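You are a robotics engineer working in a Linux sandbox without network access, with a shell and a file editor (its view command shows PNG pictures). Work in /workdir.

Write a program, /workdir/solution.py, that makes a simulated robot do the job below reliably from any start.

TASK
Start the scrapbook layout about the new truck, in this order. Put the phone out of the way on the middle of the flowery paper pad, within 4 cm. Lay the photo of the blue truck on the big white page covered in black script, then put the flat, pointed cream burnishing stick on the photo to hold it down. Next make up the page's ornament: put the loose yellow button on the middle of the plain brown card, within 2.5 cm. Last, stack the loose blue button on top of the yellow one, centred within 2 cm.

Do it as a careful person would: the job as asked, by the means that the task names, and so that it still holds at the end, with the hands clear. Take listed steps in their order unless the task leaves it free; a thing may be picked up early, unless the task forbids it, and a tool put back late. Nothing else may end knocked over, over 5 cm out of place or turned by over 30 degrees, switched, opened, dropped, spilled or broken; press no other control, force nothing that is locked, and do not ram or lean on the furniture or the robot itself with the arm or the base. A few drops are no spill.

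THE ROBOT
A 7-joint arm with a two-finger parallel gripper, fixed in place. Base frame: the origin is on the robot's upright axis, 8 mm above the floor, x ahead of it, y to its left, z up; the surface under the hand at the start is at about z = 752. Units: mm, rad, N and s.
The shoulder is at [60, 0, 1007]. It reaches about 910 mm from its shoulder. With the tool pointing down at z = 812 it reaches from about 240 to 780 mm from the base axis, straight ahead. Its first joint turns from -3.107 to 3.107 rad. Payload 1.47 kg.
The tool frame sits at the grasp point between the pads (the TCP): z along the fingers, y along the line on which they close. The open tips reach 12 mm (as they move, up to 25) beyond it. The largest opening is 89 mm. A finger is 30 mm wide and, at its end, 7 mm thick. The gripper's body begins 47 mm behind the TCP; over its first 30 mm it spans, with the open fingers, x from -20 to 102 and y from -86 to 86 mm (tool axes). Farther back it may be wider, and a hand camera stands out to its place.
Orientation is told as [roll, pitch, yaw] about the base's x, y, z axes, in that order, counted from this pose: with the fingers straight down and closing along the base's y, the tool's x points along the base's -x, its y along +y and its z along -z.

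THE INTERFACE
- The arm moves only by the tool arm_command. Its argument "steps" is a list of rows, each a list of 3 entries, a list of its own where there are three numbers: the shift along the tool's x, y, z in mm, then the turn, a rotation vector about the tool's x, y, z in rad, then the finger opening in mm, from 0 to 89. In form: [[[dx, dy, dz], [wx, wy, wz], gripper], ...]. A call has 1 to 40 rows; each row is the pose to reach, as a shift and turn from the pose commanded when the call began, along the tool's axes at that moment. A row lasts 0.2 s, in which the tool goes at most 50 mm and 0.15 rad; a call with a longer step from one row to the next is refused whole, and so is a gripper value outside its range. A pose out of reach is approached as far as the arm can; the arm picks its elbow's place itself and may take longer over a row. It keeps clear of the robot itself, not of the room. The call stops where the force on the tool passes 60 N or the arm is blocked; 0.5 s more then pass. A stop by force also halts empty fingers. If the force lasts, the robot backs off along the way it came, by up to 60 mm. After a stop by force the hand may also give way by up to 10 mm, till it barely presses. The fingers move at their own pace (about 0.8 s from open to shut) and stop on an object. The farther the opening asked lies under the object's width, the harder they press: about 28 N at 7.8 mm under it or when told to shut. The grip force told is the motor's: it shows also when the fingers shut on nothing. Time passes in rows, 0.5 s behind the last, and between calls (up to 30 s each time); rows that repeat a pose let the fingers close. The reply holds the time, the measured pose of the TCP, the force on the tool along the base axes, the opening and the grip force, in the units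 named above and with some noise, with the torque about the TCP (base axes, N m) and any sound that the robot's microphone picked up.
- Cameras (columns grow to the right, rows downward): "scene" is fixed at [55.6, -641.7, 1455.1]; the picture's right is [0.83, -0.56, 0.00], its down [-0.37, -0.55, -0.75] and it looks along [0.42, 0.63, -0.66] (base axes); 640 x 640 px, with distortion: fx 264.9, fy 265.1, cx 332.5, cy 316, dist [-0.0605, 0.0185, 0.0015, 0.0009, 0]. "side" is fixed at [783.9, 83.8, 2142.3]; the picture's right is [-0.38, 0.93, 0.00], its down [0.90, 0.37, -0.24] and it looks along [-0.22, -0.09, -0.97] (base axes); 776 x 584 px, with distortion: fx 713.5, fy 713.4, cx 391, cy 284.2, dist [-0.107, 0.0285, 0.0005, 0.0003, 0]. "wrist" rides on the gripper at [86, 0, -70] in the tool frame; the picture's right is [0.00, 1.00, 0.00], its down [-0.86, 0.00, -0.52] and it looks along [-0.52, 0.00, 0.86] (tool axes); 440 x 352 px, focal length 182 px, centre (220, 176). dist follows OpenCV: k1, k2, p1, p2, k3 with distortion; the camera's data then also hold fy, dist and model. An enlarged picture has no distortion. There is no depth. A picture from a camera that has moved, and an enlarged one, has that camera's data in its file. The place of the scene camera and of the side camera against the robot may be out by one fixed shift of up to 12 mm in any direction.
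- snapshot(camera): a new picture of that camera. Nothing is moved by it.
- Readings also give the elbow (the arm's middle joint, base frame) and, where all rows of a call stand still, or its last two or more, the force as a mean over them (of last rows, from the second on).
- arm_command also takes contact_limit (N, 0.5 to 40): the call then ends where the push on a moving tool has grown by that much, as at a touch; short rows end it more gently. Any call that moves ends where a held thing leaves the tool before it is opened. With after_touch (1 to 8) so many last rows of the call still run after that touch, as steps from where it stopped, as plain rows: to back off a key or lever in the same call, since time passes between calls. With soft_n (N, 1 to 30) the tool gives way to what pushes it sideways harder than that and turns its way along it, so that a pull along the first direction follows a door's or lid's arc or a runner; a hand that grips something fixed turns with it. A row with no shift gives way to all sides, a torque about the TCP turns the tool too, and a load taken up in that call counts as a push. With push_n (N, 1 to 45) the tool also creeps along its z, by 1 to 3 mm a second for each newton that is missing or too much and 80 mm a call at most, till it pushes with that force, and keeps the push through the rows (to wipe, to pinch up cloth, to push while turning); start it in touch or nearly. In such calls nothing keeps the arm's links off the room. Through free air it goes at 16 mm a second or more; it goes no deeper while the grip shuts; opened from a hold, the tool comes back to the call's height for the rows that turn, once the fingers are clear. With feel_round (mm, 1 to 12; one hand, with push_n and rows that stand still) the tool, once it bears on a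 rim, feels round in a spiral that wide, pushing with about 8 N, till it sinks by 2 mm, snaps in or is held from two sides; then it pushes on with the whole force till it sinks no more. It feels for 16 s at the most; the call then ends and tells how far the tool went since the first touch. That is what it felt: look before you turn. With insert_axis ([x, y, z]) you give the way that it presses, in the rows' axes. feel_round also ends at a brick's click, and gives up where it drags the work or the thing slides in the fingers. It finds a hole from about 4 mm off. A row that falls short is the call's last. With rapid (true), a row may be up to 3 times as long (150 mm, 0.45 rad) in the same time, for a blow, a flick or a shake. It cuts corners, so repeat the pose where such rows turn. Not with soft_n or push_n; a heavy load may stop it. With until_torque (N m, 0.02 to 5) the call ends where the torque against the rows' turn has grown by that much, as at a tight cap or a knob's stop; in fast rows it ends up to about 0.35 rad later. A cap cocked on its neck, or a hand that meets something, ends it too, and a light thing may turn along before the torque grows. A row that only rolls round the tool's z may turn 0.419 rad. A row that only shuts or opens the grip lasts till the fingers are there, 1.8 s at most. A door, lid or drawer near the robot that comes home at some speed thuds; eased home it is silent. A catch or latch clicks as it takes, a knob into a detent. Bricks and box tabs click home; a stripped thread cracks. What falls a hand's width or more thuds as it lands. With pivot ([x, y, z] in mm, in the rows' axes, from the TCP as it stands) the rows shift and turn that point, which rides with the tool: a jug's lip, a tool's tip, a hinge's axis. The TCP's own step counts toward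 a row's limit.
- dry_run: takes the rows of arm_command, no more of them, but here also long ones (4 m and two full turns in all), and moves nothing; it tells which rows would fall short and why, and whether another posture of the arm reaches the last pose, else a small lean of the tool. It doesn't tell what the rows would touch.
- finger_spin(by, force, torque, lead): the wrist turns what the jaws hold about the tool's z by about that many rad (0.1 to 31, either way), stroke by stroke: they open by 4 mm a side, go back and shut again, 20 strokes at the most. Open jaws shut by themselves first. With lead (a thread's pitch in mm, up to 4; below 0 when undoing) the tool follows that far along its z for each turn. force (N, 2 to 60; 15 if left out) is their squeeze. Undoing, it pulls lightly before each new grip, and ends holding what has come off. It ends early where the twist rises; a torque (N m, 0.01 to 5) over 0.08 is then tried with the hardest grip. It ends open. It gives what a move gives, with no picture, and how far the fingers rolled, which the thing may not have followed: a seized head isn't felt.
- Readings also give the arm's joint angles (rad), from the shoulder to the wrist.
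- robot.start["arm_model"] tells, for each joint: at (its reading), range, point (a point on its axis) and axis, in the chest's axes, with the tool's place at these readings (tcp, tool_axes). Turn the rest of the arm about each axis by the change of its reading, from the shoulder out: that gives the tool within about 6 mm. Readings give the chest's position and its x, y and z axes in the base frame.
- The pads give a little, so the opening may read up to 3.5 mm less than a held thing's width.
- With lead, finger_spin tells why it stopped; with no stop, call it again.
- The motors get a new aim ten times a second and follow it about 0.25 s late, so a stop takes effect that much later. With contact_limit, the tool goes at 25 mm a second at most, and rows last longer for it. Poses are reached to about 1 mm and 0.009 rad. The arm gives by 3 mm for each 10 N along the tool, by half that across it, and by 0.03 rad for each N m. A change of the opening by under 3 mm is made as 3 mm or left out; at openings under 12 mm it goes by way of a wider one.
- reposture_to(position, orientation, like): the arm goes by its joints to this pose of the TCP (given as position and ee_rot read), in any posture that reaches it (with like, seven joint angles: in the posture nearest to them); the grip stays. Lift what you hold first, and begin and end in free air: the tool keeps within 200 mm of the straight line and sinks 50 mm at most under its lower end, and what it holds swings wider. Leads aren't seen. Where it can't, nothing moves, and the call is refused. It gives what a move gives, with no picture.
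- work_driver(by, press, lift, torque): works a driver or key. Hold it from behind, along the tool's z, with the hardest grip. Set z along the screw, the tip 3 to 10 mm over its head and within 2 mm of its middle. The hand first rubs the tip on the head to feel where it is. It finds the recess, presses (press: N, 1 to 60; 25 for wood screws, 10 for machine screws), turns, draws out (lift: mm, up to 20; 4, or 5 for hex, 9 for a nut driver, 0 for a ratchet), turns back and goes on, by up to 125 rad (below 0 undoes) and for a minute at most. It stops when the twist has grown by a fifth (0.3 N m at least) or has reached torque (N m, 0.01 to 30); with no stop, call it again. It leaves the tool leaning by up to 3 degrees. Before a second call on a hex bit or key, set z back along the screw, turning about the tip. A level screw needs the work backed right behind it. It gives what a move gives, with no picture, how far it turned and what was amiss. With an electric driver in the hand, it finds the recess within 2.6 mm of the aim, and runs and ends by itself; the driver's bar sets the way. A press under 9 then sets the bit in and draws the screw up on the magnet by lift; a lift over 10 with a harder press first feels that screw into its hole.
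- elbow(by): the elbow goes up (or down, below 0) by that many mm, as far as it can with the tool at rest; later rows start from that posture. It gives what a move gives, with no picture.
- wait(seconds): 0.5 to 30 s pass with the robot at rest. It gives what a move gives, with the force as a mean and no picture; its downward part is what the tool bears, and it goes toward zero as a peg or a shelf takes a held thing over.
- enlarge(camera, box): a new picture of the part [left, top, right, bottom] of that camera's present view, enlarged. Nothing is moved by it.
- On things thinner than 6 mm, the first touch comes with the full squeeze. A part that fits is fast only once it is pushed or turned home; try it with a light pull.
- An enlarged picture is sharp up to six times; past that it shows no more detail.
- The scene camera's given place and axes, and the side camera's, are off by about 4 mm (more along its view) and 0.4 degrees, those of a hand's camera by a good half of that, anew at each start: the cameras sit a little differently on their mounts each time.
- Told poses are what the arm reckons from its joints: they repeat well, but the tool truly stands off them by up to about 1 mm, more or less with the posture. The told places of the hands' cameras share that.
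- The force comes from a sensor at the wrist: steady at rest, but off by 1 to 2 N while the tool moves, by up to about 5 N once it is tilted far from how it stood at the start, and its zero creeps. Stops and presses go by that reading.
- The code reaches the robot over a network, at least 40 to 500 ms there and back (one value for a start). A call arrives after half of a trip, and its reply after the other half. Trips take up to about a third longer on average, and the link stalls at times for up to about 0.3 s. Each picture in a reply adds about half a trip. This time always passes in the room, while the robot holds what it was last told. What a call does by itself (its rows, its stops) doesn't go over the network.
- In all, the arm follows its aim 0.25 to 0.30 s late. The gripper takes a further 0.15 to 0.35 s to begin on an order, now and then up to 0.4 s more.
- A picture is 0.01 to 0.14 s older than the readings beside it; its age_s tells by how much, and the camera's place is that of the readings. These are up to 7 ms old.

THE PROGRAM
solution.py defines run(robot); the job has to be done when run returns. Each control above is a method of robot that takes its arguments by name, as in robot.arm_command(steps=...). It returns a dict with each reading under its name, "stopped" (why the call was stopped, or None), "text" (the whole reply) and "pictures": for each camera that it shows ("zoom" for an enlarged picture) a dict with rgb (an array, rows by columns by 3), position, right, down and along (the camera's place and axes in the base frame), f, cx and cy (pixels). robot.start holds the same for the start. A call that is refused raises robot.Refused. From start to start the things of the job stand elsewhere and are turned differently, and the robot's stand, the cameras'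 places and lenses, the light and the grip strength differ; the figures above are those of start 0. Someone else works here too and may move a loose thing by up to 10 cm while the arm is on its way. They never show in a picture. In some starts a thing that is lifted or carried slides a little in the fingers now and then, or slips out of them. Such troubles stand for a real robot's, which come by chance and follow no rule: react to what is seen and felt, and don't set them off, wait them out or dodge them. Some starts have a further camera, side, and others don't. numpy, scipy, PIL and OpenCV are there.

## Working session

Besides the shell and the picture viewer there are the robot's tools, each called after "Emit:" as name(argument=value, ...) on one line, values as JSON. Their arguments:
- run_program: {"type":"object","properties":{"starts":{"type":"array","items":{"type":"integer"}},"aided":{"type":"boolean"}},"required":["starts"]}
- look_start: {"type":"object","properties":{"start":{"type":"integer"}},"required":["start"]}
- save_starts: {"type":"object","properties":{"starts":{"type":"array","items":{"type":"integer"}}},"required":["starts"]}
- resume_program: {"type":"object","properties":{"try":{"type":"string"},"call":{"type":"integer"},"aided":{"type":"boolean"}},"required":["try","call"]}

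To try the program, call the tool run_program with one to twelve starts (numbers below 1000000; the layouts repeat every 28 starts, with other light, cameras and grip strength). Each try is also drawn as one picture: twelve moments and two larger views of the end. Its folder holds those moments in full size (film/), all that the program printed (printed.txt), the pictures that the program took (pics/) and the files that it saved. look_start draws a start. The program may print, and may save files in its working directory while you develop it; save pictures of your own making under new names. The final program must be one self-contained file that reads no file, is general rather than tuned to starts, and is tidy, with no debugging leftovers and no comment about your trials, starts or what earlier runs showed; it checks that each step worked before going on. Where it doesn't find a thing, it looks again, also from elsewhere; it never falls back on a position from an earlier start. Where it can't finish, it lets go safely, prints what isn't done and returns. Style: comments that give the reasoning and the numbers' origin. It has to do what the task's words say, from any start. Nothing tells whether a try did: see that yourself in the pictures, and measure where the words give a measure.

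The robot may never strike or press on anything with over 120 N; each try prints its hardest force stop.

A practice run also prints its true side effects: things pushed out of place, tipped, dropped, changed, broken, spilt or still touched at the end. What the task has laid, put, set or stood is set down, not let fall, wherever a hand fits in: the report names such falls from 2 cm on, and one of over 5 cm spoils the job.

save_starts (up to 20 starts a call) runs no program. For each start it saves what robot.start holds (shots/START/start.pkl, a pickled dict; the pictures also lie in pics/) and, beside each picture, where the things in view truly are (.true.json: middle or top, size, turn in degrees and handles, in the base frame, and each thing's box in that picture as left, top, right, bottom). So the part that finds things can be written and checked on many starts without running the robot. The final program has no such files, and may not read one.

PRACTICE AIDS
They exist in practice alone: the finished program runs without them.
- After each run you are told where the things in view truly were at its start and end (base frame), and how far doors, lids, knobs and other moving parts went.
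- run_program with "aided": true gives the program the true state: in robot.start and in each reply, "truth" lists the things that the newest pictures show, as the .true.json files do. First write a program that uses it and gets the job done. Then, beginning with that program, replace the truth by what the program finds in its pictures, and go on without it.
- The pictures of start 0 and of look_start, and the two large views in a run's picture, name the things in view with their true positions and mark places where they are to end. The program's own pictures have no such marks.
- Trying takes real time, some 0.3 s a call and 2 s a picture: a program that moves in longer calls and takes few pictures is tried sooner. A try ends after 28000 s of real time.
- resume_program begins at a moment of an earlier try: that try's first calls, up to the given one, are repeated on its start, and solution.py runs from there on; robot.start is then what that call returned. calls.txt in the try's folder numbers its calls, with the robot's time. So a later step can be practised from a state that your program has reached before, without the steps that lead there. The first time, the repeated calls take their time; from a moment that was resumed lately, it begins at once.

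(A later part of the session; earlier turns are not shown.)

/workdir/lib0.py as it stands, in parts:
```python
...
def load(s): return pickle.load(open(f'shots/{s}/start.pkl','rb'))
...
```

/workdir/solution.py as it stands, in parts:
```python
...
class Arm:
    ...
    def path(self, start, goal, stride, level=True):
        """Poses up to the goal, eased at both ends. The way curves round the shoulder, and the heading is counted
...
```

View /workdir/runs/051_start104/film.png

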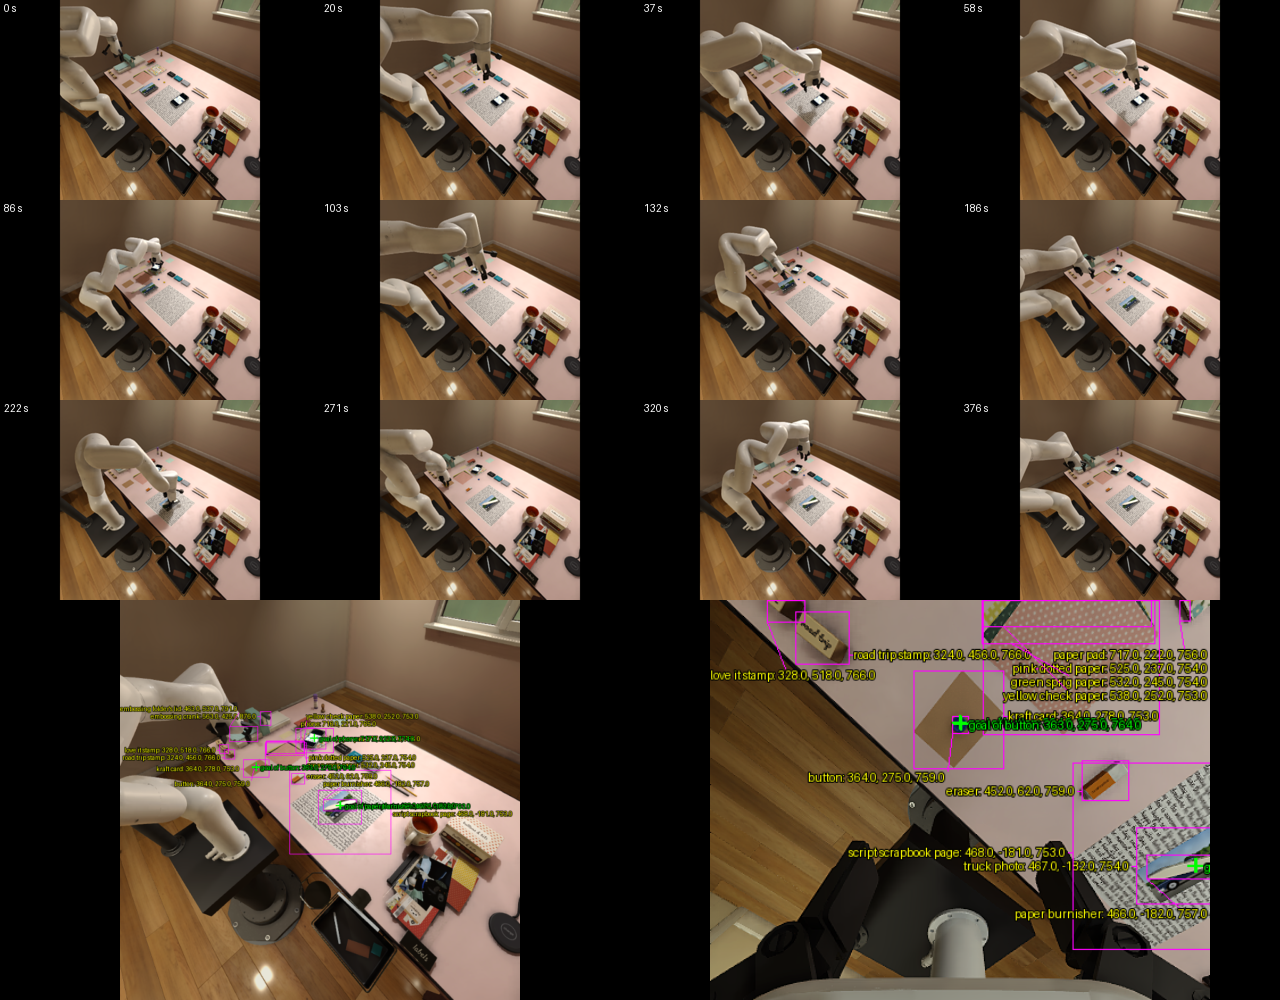

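Emit:
run_program(starts=[105,108,111,124,125])

```text
start 105: the program ran to its end; ended at 408 s after 159 calls; force stops 0; side effects: none; picture: runs/052_start105/film.png
truly, at the start (base frame, mm): phone middle [479.0, -368.0, 770.0], turned 56.0 degrees; paper pad middle [789.0, 92.0, 767.0], turned -1.0 degrees; truck photo middle [434.0, -5.0, 775.0], its own corners [[365.0, 55.0, 775.0], [351.0, -45.0, 775.0], [502.0, -66.0, 775.0], [516.0, 35.0, 775.0]], 100% lying open; script scrapbook page middle [436.0, -248.0, 764.0], its own corners [[301.0, -81.0, 764.0], [269.0, -384.0, 764.0], [572.0, -416.0, 764.0], [604.0, -113.0, 764.0]], 100% lying open; paper burnisher middle [318.0, 156.0, 767.0], turned -179.0 degrees; button middle [654.0, -184.0, 766.0], turned 150.0 degrees; kraft card middle [358.0, 215.0, 764.0], its own corners [[309.0, 256.0, 764.0], [305.0, 180.0, 764.0], [406.0, 174.0, 764.0], [411.0, 250.0, 764.0]], 100% lying open; button middle [665.0, -10.0, 766.0], turned 58.0 degrees; pink dotted paper middle [516.0, 166.0, 765.0], its own corners [[440.0, 242.0, 765.0], [439.0, 90.0, 765.0], [592.0, 89.0, 765.0], [593.0, 241.0, 765.0]], 100% lying open; green sprig paper middle [523.0, 173.0, 765.0], its own corners [[454.0, 256.0, 765.0], [440.0, 104.0, 764.0], [592.0, 90.0, 765.0], [606.0, 242.0, 765.0]], 100% lying open; yellow check paper middle [530.0, 180.0, 764.0], its own corners [[469.0, 269.0, 764.0], [441.0, 119.0, 764.0], [591.0, 92.0, 764.0], [619.0, 242.0, 764.0]], 100% lying open; black ink pad lid middle [737.0, -39.0, 775.0], turned -96.0 degrees; embossing crank middle [564.0, 352.0, 887.0], turned to 0.0 degrees (shut 0.0, open 1440.0); black ink pad middle [737.0, -39.0, 770.0], turned -96.0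 degrees; teal ink pad lid middle [726.0, -133.0, 775.0], turned -96.0 degrees; teal ink pad middle [726.0, -133.0, 770.0], turned -96.0 degrees
truly, at the end (base frame, mm): phone middle [788.0, 92.0, 776.0], turned 97.0 degrees; paper pad middle [789.0, 92.0, 767.0], turned -1.0 degrees; truck photo middle [440.0, -248.0, 765.0], its own corners [[371.0, -188.0, 765.0], [358.0, -289.0, 765.0], [509.0, -308.0, 765.0], [522.0, -208.0, 765.0]], 100% lying open; script scrapbook page middle [436.0, -249.0, 764.0], its own corners [[301.0, -81.0, 764.0], [269.0, -384.0, 764.0], [572.0, -417.0, 764.0], [604.0, -114.0, 764.0]], 100% lying open; paper burnisher middle [439.0, -247.0, 768.0], turned 150.0 degrees; button middle [356.0, 213.0, 766.0], turned -159.0 degrees; kraft card middle [358.0, 215.0, 764.0], its own corners [[309.0, 256.0, 764.0], [305.0, 180.0, 764.0], [406.0, 174.0, 764.0], [411.0, 250.0, 764.0]], 100% lying open; button middle [356.0, 214.0, 770.0], turned 90.0 degrees; road trip stamp middle [327.0, 395.0, 777.0], turned -89.0 degrees; pink dotted paper middle [516.0, 166.0, 765.0], its own corners [[440.0, 242.0, 765.0], [439.0, 90.0, 765.0], [592.0, 89.0, 765.0], [593.0, 241.0, 765.0]], 100% lying open; eraser middle [434.0, -5.0, 770.0], turned -6.0 degrees; green sprig paper middle [523.0, 173.0, 765.0], its own corners [[454.0, 256.0, 765.0], [440.0, 104.0, 764.0], [592.0, 90.0, 765.0], [606.0, 242.0, 765.0]], 100% lying open; yellow check paper middle [530.0, 180.0, 764.0], its own corners [[469.0, 269.0, 764.0], [441.0, 119.0, 764.0], [591.0, 92.0, 764.0], [619.0, 242.0, 764.0]], 100% lying open; embossing crank middle [564.0, 352.0, 887.0], turned to 0.0 degrees (shut 0.0, open 1440.0); love it stamp middle [334.0, 457.0, 777.0], turned -95.0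 degrees; embossing folder's lid middle [470.0, 468.0, 802.0], turned to -0.0 degrees (shut 0.0, open 110.0)
truly, parts that move: embossing crank turns from 0 (shut) to 1440 (open) degrees: 0 at the start, 0 to 0 on the way, 0 at the end; punch lever turns from 0 (shut) to 12 (open) degrees: -0 at the start, -0 to -0 on the way, -0 at the end; paper pad's cover turns from 0 (shut) to 180 (open) degrees: -0 at the start, -0 to -0 on the way, -0 at the end; embossing folder's lid turns from 0 (shut) to 110 (open) degrees: -0 at the start, -0 to -0 on the way, -0 at the end; embossing folder slides from 0 (shut) to 200 (open) mm: 0 at the start, 0 to 0 on the way, 0 at the end; phone side key slides from 0 (shut) to 1 (open) mm: -0 at the start, -0 to -0 on the way, -0 at the end; volume up key slides from 0 (shut) to 1 (open) mm: -0 at the start, -0 to -0 on the way, -0 at the end; volume down key slides from 0 (shut) to 1 (open) mm: -0 at the start, -0 to -0 on the way, -0 at the end

start 108: the program ran to its end; ended at 382 s after 146 calls; force stops 0; side effects: none; picture: runs/052_start108/film.png
truly, at the start (base frame, mm): phone middle [363.0, -440.0, 762.0], turned 97.0 degrees; paper pad middle [682.0, 132.0, 759.0], turned -177.0 degrees; truck photo middle [417.0, -21.0, 768.0], its own corners [[343.0, 33.0, 767.0], [339.0, -68.0, 767.0], [491.0, -75.0, 767.0], [495.0, 27.0, 767.0]], 100% lying open; script scrapbook page middle [441.0, -263.0, 756.0], its own corners [[291.0, -108.0, 756.0], [287.0, -413.0, 756.0], [591.0, -418.0, 756.0], [596.0, -113.0, 756.0]], 100% lying open; paper burnisher middle [277.0, 96.0, 759.0], turned 148.0 degrees; button middle [648.0, -294.0, 758.0], turned 35.0 degrees; kraft card middle [322.0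, 191.0, 756.0], its own corners [[270.0, 228.0, 756.0], [272.0, 152.0, 756.0], [373.0, 155.0, 756.0], [371.0, 231.0, 756.0]], 100% lying open; button middle [615.0, -2.0, 758.0], turned 179.0 degrees; stamp cleaning pad lid middle [718.0, -217.0, 767.0], turned -91.0 degrees; stamp cleaning pad middle [718.0, -217.0, 762.0], turned -91.0 degrees; teal ink pad lid middle [720.0, -122.0, 767.0], turned -91.0 degrees; teal ink pad middle [720.0, -122.0, 762.0], turned -91.0 degrees; journaling pen middle [688.0, -377.0, 760.0], turned -88.0 degrees; pencil middle [716.0, -387.0, 760.0], turned -92.0 degrees; black ink pad lid middle [722.0, -27.0, 767.0], turned -91.0 degrees; stylus middle [746.0, -378.0, 760.0], turned -90.0 degrees
truly, at the end (base frame, mm): phone middle [682.0, 132.0, 768.0], turned 102.0 degrees; paper pad middle [682.0, 132.0, 759.0], turned -177.0 degrees; truck photo middle [442.0, -264.0, 757.0], its own corners [[368.0, -211.0, 757.0], [363.0, -312.0, 757.0], [516.0, -318.0, 757.0], [520.0, -217.0, 757.0]], 100% lying open; script scrapbook page middle [442.0, -263.0, 756.0], its own corners [[291.0, -108.0, 756.0], [287.0, -413.0, 756.0], [592.0, -417.0, 756.0], [596.0, -112.0, 756.0]], 100% lying open; paper burnisher middle [440.0, -264.0, 760.0], turned 155.0 degrees; button middle [321.0, 191.0, 758.0], turned 101.0 degrees; kraft card middle [322.0, 191.0, 756.0], its own corners [[270.0, 227.0, 756.0], [273.0, 151.0, 756.0], [374.0, 155.0, 756.0], [371.0, 231.0, 756.0]], 100% lying open; button middle [321.0, 191.0, 762.0], turned -145.0 degrees; road trip stamp middle [275.0, 368.0, 769.0], turned -84.0 degrees; pink dotted paper middle [484.0, 157.0, 757.0], its own corners [[402.0, 227.0, 757.0], [414.0, 75.0, 757.0], [566.0, 87.0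, 757.0], [553.0, 239.0, 757.0]], 100% lying open; eraser middle [417.0, -21.0, 762.0], turned -1.0 degrees; green sprig paper middle [490.0, 165.0, 757.0], its own corners [[414.0, 241.0, 757.0], [414.0, 89.0, 757.0], [566.0, 88.0, 757.0], [566.0, 241.0, 757.0]], 100% lying open; yellow check paper middle [496.0, 173.0, 756.0], its own corners [[427.0, 255.0, 756.0], [413.0, 104.0, 756.0], [565.0, 90.0, 756.0], [579.0, 242.0, 756.0]], 100% lying open; embossing crank middle [515.0, 346.0, 879.0], turned to 0.0 degrees (shut 0.0, open 1440.0); love it stamp middle [277.0, 430.0, 769.0], turned -90.0 degrees; embossing folder's lid middle [411.0, 454.0, 794.0], turned to -0.0 degrees (shut 0.0, open 110.0)
truly, parts that move: embossing crank turns from 0 (shut) to 1440 (open) degrees: 0 at the start, 0 to 0 on the way, 0 at the end; paper pad's cover turns from 0 (shut) to 180 (open) degrees: -0 at the start, -0 to -0 on the way, -0 at the end; punch lever turns from 0 (shut) to 12 (open) degrees: -0 at the start, -0 to -0 on the way, -0 at the end; embossing folder's lid turns from 0 (shut) to 110 (open) degrees: -0 at the start, -0 to -0 on the way, -0 at the end; embossing folder slides from 0 (shut) to 200 (open) mm: 0 at the start, 0 to 0 on the way, 0 at the end; volume up key slides from 0 (shut) to 1 (open) mm: -0 at the start, -0 to -0 on the way, -0 at the end; volume down key slides from 0 (shut) to 1 (open) mm: -0 at the start, -0 to -0 on the way, -0 at the end

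start 111: the program ran to its end; ended at 455 s after 207 calls; force stops 0; side effects: none; picture: runs/052_start111/film.png
truly, at the start (base frame, mm): phone middle [524.0, -278.0, 770.0], turned 6.0 degrees; paper pad middle [729.0, 238.0, 767.0], turned 110.0 degrees; truck photo middle [442.0, 52.0, 775.0], its own corners [[366.0, 103.0, 774.0], [366.0, 1.0, 774.0], [519.0, 1.0, 774.0], [519.0, 103.0, 774.0]], 100% lying open; script scrapbook page middle [477.0, -189.0, 764.0], its own corners [[321.0, -41.0, 764.0], [330.0, -345.0, 764.0], [634.0, -337.0, 764.0], [625.0, -32.0, 764.0]], 100% lying open; paper burnisher middle [311.0, 112.0, 767.0], turned 49.0 degrees; button middle [683.0, -61.0, 765.0], turned -72.0 degrees; kraft card middle [338.0, 260.0, 764.0], its own corners [[284.0, 294.0, 764.0], [290.0, 218.0, 764.0], [391.0, 226.0, 764.0], [386.0, 302.0, 764.0]], 100% lying open; button middle [595.0, 45.0, 765.0], turned 139.0 degrees; pink dotted paper middle [501.0, 233.0, 765.0], its own corners [[416.0, 298.0, 765.0], [436.0, 147.0, 765.0], [587.0, 167.0, 765.0], [567.0, 318.0, 765.0]], 100% lying open; green sprig paper middle [507.0, 241.0, 764.0], its own corners [[428.0, 314.0, 764.0], [434.0, 161.0, 764.0], [586.0, 168.0, 764.0], [580.0, 320.0, 764.0]], 100% lying open; yellow check paper middle [513.0, 249.0, 764.0], its own corners [[440.0, 328.0, 764.0], [433.0, 176.0, 764.0], [586.0, 169.0, 764.0], [593.0, 321.0, 764.0]], 100% lying open; teal ink pad lid middle [750.0, -36.0, 775.0], turned -89.0 degrees; black ink pad lid middle [747.0, 59.0, 775.0], turned -89.0 degrees; teal ink pad middle [750.0, -36.0, 770.0], turned -89.0 degrees; black ink pad middle [747.0, 59.0, 770.0], turned -89.0 degrees
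truly, at the end (base frame, mm): phone middle [730.0, 239.0, 776.0], turned 109.0 degrees; paper pad middle [729.0, 238.0, 767.0], turned 110.0 degrees; truck photo middle [478.0, -194.0, 764.0], its own corners [[401.0, -144.0, 764.0], [402.0, -245.0, 764.0], [554.0, -244.0, 764.0], [553.0, -143.0, 764.0]], 100% lying open; script scrapbook page middle [479.0, -188.0, 764.0], its own corners [[323.0, -39.0, 764.0], [330.0, -344.0, 764.0], [635.0, -336.0, 764.0], [627.0, -32.0, 764.0]], 100% lying open; paper burnisher middle [478.0, -193.0, 767.0], turned -22.0 degrees; button middle [336.0, 261.0, 766.0], turned 42.0 degrees; kraft card middle [337.0, 261.0, 764.0], its own corners [[283.0, 295.0, 764.0], [290.0, 219.0, 764.0], [391.0, 228.0, 764.0], [384.0, 304.0, 764.0]], 100% lying open; button middle [336.0, 260.0, 769.0], turned 172.0 degrees; road trip stamp middle [284.0, 435.0, 777.0], turned -82.0 degrees; pink dotted paper middle [501.0, 233.0, 765.0], its own corners [[416.0, 298.0, 765.0], [436.0, 147.0, 765.0], [587.0, 167.0, 765.0], [567.0, 318.0, 765.0]], 100% lying open; eraser middle [443.0, 52.0, 769.0], turned 1.0 degrees; green sprig paper middle [507.0, 241.0, 764.0], its own corners [[428.0, 314.0, 764.0], [434.0, 161.0, 764.0], [586.0, 168.0, 764.0], [580.0, 320.0, 764.0]], 100% lying open; yellow check paper middle [513.0, 249.0, 764.0], its own corners [[440.0, 328.0, 764.0], [433.0, 176.0, 764.0], [586.0, 169.0, 764.0], [593.0, 321.0, 764.0]], 100% lying open; embossing crank middle [524.0, 423.0, 887.0], turned to 0.0 degrees (shut 0.0, open 1440.0); love it stamp middle [282.0, 497.0, 777.0], turned -88.0 degrees; embossing folder's lid middle [415.0, 526.0, 802.0], turned to -0.0 degrees (shut 0.0, open 110.0)
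truly, parts that move: embossing crank turns from 0 (shut) to 1440 (open) degrees: 0 at the start, 0 to 0 on the way, 0 at the end; paper pad's cover turns from 0 (shut) to 180 (open) degrees: -0 at the start, -0 to -0 on the way, -0 at the end; embossing folder's lid turns from 0 (shut) to 110 (open) degrees: -0 at the start, -0 to -0 on the way, -0 at the end; embossing folder slides from 0 (shut) to 200 (open) mm: 0 at the start, 0 to 0 on the way, 0 at the end; volume up key slides from 0 (shut) to 1 (open) mm: -0 at the start, -0 to -0 on the way, -0 at the end; volume down key slides from 0 (shut) to 1 (open) mm: -0 at the start, -0 to -0 on the way, -0 at the end; phone side key slides from 0 (shut) to 1 (open) mm: -0 at the start, -0 to -0 on the way, -0 at the end; punch lever turns from 0 (shut) to 12 (open) degrees: -0 at the start, -0 to -0 on the way, -0 at the end

start 124: the program ran to its end; ended at 410 s after 158 calls; force stops 0; side effects: none; picture: runs/052_start124/film.png
truly, at the start (base frame, mm): phone middle [362.0, -308.0, 763.0], turned -123.0 degrees; paper pad middle [711.0, 149.0, 760.0], turned 172.0 degrees; truck photo middle [466.0, -7.0, 768.0], its own corners [[390.0, 45.0, 768.0], [389.0, -57.0, 768.0], [541.0, -59.0, 768.0], [542.0, 43.0, 768.0]], 100% lying open; script scrapbook page middle [498.0, -248.0, 757.0], its own corners [[343.0, -98.0, 757.0], [348.0, -403.0, 757.0], [653.0, -398.0, 757.0], [647.0, -93.0, 757.0]], 100% lying open; paper burnisher middle [350.0, -21.0, 760.0], turned 50.0 degrees; button middle [695.0, -7.0, 759.0], turned 87.0 degrees; kraft card middle [363.0, 202.0, 757.0], its own corners [[310.0, 237.0, 757.0], [315.0, 161.0, 757.0], [416.0, 167.0, 757.0], [412.0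, 243.0, 757.0]], 100% lying open; button middle [536.0, 70.0, 759.0], turned 43.0 degrees; pink dotted paper middle [527.0, 173.0, 758.0], its own corners [[442.0, 240.0, 758.0], [460.0, 88.0, 758.0], [611.0, 106.0, 758.0], [594.0, 257.0, 758.0]], 100% lying open; green sprig paper middle [533.0, 181.0, 758.0], its own corners [[454.0, 255.0, 758.0], [459.0, 102.0, 757.0], [611.0, 107.0, 758.0], [607.0, 259.0, 758.0]], 100% lying open; yellow check paper middle [538.0, 189.0, 757.0], its own corners [[467.0, 269.0, 757.0], [458.0, 117.0, 757.0], [610.0, 108.0, 757.0], [619.0, 260.0, 757.0]], 100% lying open
truly, at the end (base frame, mm): phone middle [711.0, 149.0, 769.0], turned -77.0 degrees; paper pad middle [711.0, 149.0, 760.0], turned 172.0 degrees; truck photo middle [500.0, -252.0, 758.0], its own corners [[424.0, -200.0, 758.0], [422.0, -302.0, 758.0], [575.0, -305.0, 758.0], [577.0, -203.0, 758.0]], 100% lying open; script scrapbook page middle [498.0, -249.0, 757.0], its own corners [[344.0, -99.0, 757.0], [348.0, -403.0, 757.0], [653.0, -400.0, 757.0], [649.0, -95.0, 757.0]], 100% lying open; paper burnisher middle [497.0, -250.0, 761.0], turned -24.0 degrees; button middle [362.0, 202.0, 759.0], turned 121.0 degrees; kraft card middle [364.0, 202.0, 757.0], its own corners [[311.0, 237.0, 757.0], [315.0, 161.0, 757.0], [417.0, 167.0, 757.0], [412.0, 243.0, 757.0]], 100% lying open; button middle [361.0, 201.0, 763.0], turned 2.0 degrees; road trip stamp middle [311.0, 377.0, 770.0], turned -82.0 degrees; pink dotted paper middle [527.0, 173.0, 758.0], its own corners [[442.0, 240.0, 758.0], [460.0, 88.0, 758.0], [611.0, 106.0, 758.0], [594.0, 257.0, 758.0]], 100% lying open; eraser middle [466.0, -1.0, 763.0], turned 1.0 degrees; green sprig paper middle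 [533.0, 181.0, 758.0], its own corners [[454.0, 255.0, 758.0], [459.0, 102.0, 757.0], [611.0, 107.0, 758.0], [607.0, 259.0, 758.0]], 100% lying open; yellow check paper middle [538.0, 189.0, 757.0], its own corners [[467.0, 269.0, 757.0], [458.0, 117.0, 757.0], [610.0, 108.0, 757.0], [619.0, 260.0, 757.0]], 100% lying open; embossing crank middle [552.0, 363.0, 880.0], turned to 0.0 degrees (shut 0.0, open 1440.0); love it stamp middle [311.0, 439.0, 770.0], turned -88.0 degrees; embossing folder's lid middle [444.0, 467.0, 795.0], turned to -0.0 degrees (shut 0.0, open 110.0)
truly, parts that move: embossing crank turns from 0 (shut) to 1440 (open) degrees: 0 at the start, 0 to 0 on the way, 0 at the end; paper pad's cover turns from 0 (shut) to 180 (open) degrees: -0 at the start, -0 to -0 on the way, -0 at the end; punch lever turns from 0 (shut) to 12 (open) degrees: -0 at the start, -0 to -0 on the way, -0 at the end; embossing folder's lid turns from 0 (shut) to 110 (open) degrees: -0 at the start, -0 to -0 on the way, -0 at the end; embossing folder slides from 0 (shut) to 200 (open) mm: 0 at the start, 0 to 0 on the way, 0 at the end; volume up key slides from 0 (shut) to 1 (open) mm: -0 at the start, -0 to -0 on the way, -0 at the end; volume down key slides from 0 (shut) to 1 (open) mm: -0 at the start, -0 to -0 on the way, -0 at the end; phone side key slides from 0 (shut) to 1 (open) mm: -0 at the start, -0 to -0 on the way, -0 at the end

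start 125: the program ran to its end; ended at 372 s after 161 calls; force stops 0; side effects: none; picture: runs/052_start125/film.png
truly, at the start (base frame, mm): phone middle [483.0, -359.0, 773.0], turned -86.0 degrees; paper pad middle [762.0, 193.0, 770.0], turned 171.0 degrees; truck photo middle [429.0, 32.0, 778.0], its own corners [[355.0, 87.0, 777.0], [351.0, -15.0, 777.0], [503.0, -22.0, 777.0], [508.0, 80.0, 777.0]], 100% lying open; script scrapbook page middle [453.0, -210.0, 767.0], its own corners [[303.0, -55.0, 767.0], [298.0, -359.0, 767.0], [602.0, -365.0, 767.0], [608.0, -60.0, 767.0]], 100% lying open; paper burnisher middle [268.0, 112.0, 770.0], turned -90.0 degrees; button middle [388.0, -33.0, 768.0], turned 175.0 degrees; kraft card middle [334.0, 245.0, 767.0], its own corners [[282.0, 281.0, 767.0], [285.0, 205.0, 767.0], [386.0, 208.0, 767.0], [384.0, 284.0, 767.0]], 100% lying open; button middle [624.0, -17.0, 768.0], turned -104.0 degrees; pink dotted paper middle [497.0, 210.0, 768.0], its own corners [[414.0, 280.0, 768.0], [427.0, 128.0, 768.0], [579.0, 140.0, 768.0], [566.0, 292.0, 768.0]], 100% lying open; green sprig paper middle [503.0, 218.0, 767.0], its own corners [[427.0, 294.0, 767.0], [426.0, 142.0, 767.0], [578.0, 141.0, 767.0], [579.0, 293.0, 767.0]], 100% lying open; yellow check paper middle [509.0, 226.0, 767.0], its own corners [[440.0, 309.0, 767.0], [426.0, 157.0, 767.0], [578.0, 143.0, 767.0], [592.0, 294.0, 767.0]], 100% lying open; teal ink pad lid middle [732.0, -70.0, 778.0], turned -91.0 degrees; black ink pad lid middle [734.0, 25.0, 778.0], turned -91.0 degrees; teal ink pad middle [732.0, -70.0, 773.0], turned -91.0 degrees; black ink pad middle [734.0, 25.0, 773.0], turned -91.0 degrees; stamp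 cleaning pad lid middle [730.0, -165.0, 778.0], turned -91.0 degrees
truly, at the end (base frame, mm): phone middle [760.0, 192.0, 779.0], turned -75.0 degrees; paper pad middle [762.0, 193.0, 770.0], turned 171.0 degrees; truck photo middle [455.0, -213.0, 767.0], its own corners [[381.0, -159.0, 767.0], [376.0, -260.0, 767.0], [528.0, -267.0, 767.0], [533.0, -166.0, 767.0]], 100% lying open; script scrapbook page middle [452.0, -211.0, 767.0], its own corners [[302.0, -56.0, 767.0], [298.0, -361.0, 767.0], [602.0, -365.0, 767.0], [607.0, -61.0, 767.0]], 100% lying open; paper burnisher middle [454.0, -213.0, 771.0], turned 154.0 degrees; button middle [330.0, 242.0, 769.0], turned -53.0 degrees; kraft card middle [334.0, 246.0, 767.0], its own corners [[281.0, 282.0, 767.0], [285.0, 206.0, 767.0], [386.0, 211.0, 767.0], [382.0, 287.0, 767.0]], 100% lying open; button middle [328.0, 242.0, 772.0], turned -63.0 degrees; eraser middle [429.0, 36.0, 772.0], turned -1.0 degrees; road trip stamp middle [289.0, 422.0, 780.0], turned -84.0 degrees; pink dotted paper middle [497.0, 210.0, 768.0], its own corners [[414.0, 280.0, 768.0], [427.0, 128.0, 768.0], [579.0, 140.0, 768.0], [566.0, 292.0, 768.0]], 100% lying open; green sprig paper middle [503.0, 218.0, 767.0], its own corners [[427.0, 294.0, 767.0], [426.0, 142.0, 767.0], [578.0, 141.0, 767.0], [579.0, 293.0, 767.0]], 100% lying open; yellow check paper middle [509.0, 226.0, 767.0], its own corners [[440.0, 309.0, 767.0], [426.0, 157.0, 767.0], [578.0, 143.0, 767.0], [592.0, 294.0, 767.0]], 100% lying open; embossing crank middle [528.0, 399.0, 890.0], turned to 0.0 degrees (shut 0.0, open 1440.0); love it stamp middle [290.0, 484.0, 780.0], turned -90.0 degrees; embossing folder's lid middle [425.0, 507.0, 805.0], turned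 to -0.0 degrees (shut 0.0, open 110.0)
truly, parts that move: embossing crank turns from 0 (shut) to 1440 (open) degrees: 0 at the start, 0 to 0 on the way, 0 at the end; paper pad's cover turns from 0 (shut) to 180 (open) degrees: -0 at the start, -0 to -0 on the way, -0 at the end; embossing folder's lid turns from 0 (shut) to 110 (open) degrees: -0 at the start, -0 to -0 on the way, -0 at the end; embossing folder slides from 0 (shut) to 200 (open) mm: 0 at the start, 0 to 0 on the way, 0 at the end; volume down key slides from 0 (shut) to 1 (open) mm: -0 at the start, -0 to -0 on the way, -0 at the end; volume up key slides from 0 (shut) to 1 (open) mm: -0 at the start, -0 to -0 on the way, -0 at the end; punch lever turns from 0 (shut) to 12 (open) degrees: -0 at the start, -0 to -0 on the way, -0 at the end; phone side key slides from 0 (shut) to 1 (open) mm: -0 at the start, -0 to -0 on the way, -0 at the end
```

```bash
cd /workdir && md5sum solution.py && ls runs/052_start111 && python - <<'E'
import glob,json,numpy as np,os
for d in sorted(glob.glob('runs/05[12]_*')):
    calls=[l.split() for l in open(d+'/calls.txt') if l[0].isdigit()]
    F=sorted(f for f in glob.glob(d+'/pics/*_zoom.json'))
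    P=[json.load(open(f))['position'] for f in F][3:]
    low=[f"{os.path.basename(f)[:3]}:{p[0]:.0f},{p[1]:.0f}" for f,p in zip(F[3:],P) if 895<p[2]<960]
    print(d[9:],'surveys',sum(c[3]=='reposture_to' for c in calls),'lowest looks',sum(p[2]<=895 for p in P),'printed',repr(open(d+'/printed.txt').read()) if os.path.exists(d+'/printed.txt') else None,'hovers',*low)
E
```

```text
2fc0a52b704662ceaf059b30ad4175df  solution.py
calls.txt
film
film.png
pics
printed.txt
solution.py
start101 surveys 1 lowest looks 3 printed '' hovers 042:712,-295 097:540,74 122:788,-37 154:778,35
start102 surveys 1 lowest looks 4 printed '' hovers 042:647,-230 098:292,126 123:421,-106 147:737,149
start103 surveys 1 lowest looks 4 printed '' hovers 044:352,-147 100:500,116 125:573,207 149:424,340
start104 surveys 1 lowest looks 5 printed '' hovers 099:467,138 123:707,22 148:698,116 166:787,97
start106 surveys 1 lowest looks 4 printed '' hovers 097:456,-12 121:688,-158 154:689,-64
start105 surveys 1 lowest looks 4 printed '' hovers 044:540,-409 100:371,157 125:738,-206 140:725,-155 165:752,-9
start108 surveys 1 lowest looks 4 printed '' hovers 043:451,-428 100:352,50 125:723,-337 150:703,-1
start111 surveys 1 lowest looks 4 printed '' hovers 042:535,-365 060:533,-365 114:370,177 132:491,-96 151:538,-189 174:771,-62 192:588,-89 216:681,45
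start124 surveys 2 lowest looks 4 printed '' hovers 043:436,-356 115:406,48 138:782,-6 163:558,155
start125 surveys 1 lowest looks 4 printed '' hovers 042:564,-354 098:268,198 117:316,176 140:387,-121 165:711,-18
```

```bash
cd /workdir && python - <<'E'
import glob,json,numpy as np,os,cv2
rows=[]
for d,a,b in (('051_start104',140,168),('052_start105',120,142),('052_start111',38,62),('052_start111',110,153),('052_start111',170,194),('052_start125',94,119)):
    F=[f for f in sorted(glob.glob(f'runs/{d}/pics/*_zoom.png')) if a<=int(os.path.basename(f)[:3])<=b][-7:]
    T=[]
    for f in F:
        im=cv2.resize(cv2.imread(f),(170,136)); cv2.putText(im,d[9:]+':'+os.path.basename(f)[:3],(2,12),0,.42,(0,255,255),1); T.append(im)
    T+= [T[0]*0]*(7-len(T)); rows.append(np.hstack(T))
cv2.imwrite('v/re.png',np.vstack(rows))
for d in ('051_start104','052_start105','052_start111','052_start125','051_start101','051_start106'):
    C=[l.split() for l in open(f'runs/{d}/calls.txt') if l[0].isdigit()]
    F=sorted(f for f in glob.glob(f'runs/{d}/pics/*.json') if '/000_' not in f and 'true' not in f)
    N=[int(c[0]) for c in C if c[3] in('snapshot','enlarge')]
    z=[json.load(open(f))['position'][2] for f in F]
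    print(d[9:],[f"{os.path.basename(f)[:3]}:+{m-n}" for f,n,m,h in zip(F,N,N[1:],z) if h<960 and n>26])
E
```

```text
104 ['044:+14', '071:+16', '099:+14', '123:+7', '131:+6', '138:+4', '148:+9', '166:+7', '174:+6', '180:+4']
105 ['044:+15', '072:+16', '100:+14', '125:+9', '140:+7', '148:+6', '155:+4', '165:+7', '173:+6', '179:+4']
111 ['042:+11', '060:+15', '087:+16', '114:+11', '132:+11', '151:+14', '174:+11', '192:+7', '200:+6', '206:+4', '216:+7', '223:+6', '230:+4']
125 ['042:+15', '070:+16', '098:+11', '117:+14', '140:+7', '148:+6', '155:+4', '165:+7', '172:+6', '179:+4']
101 ['042:+15', '070:+16', '097:+14', '122:+14', '138:+6', '144:+4', '154:+14', '170:+6', '176:+4']
106 ['043:+14', '070:+16', '097:+14', '121:+14', '137:+6', '144:+4', '154:+7', '162:+6', '168:+4']
```

View /workdir/v/re.png

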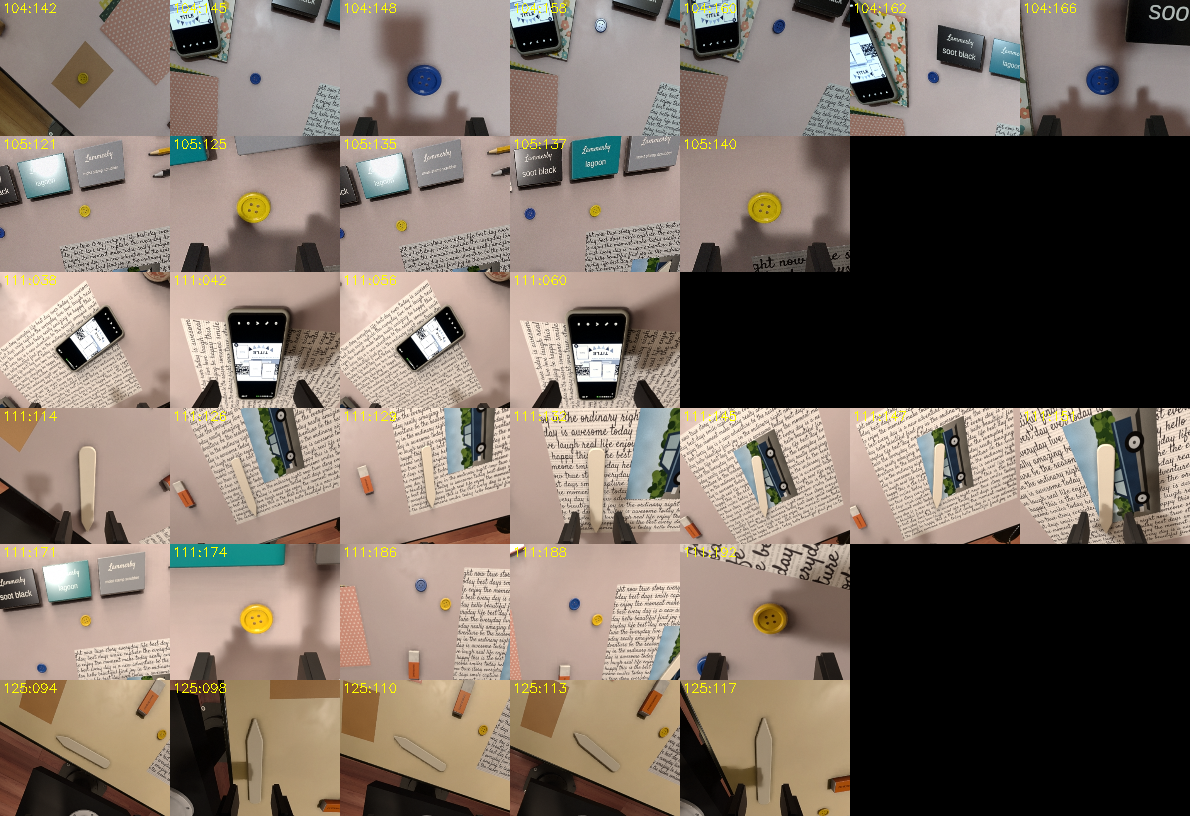

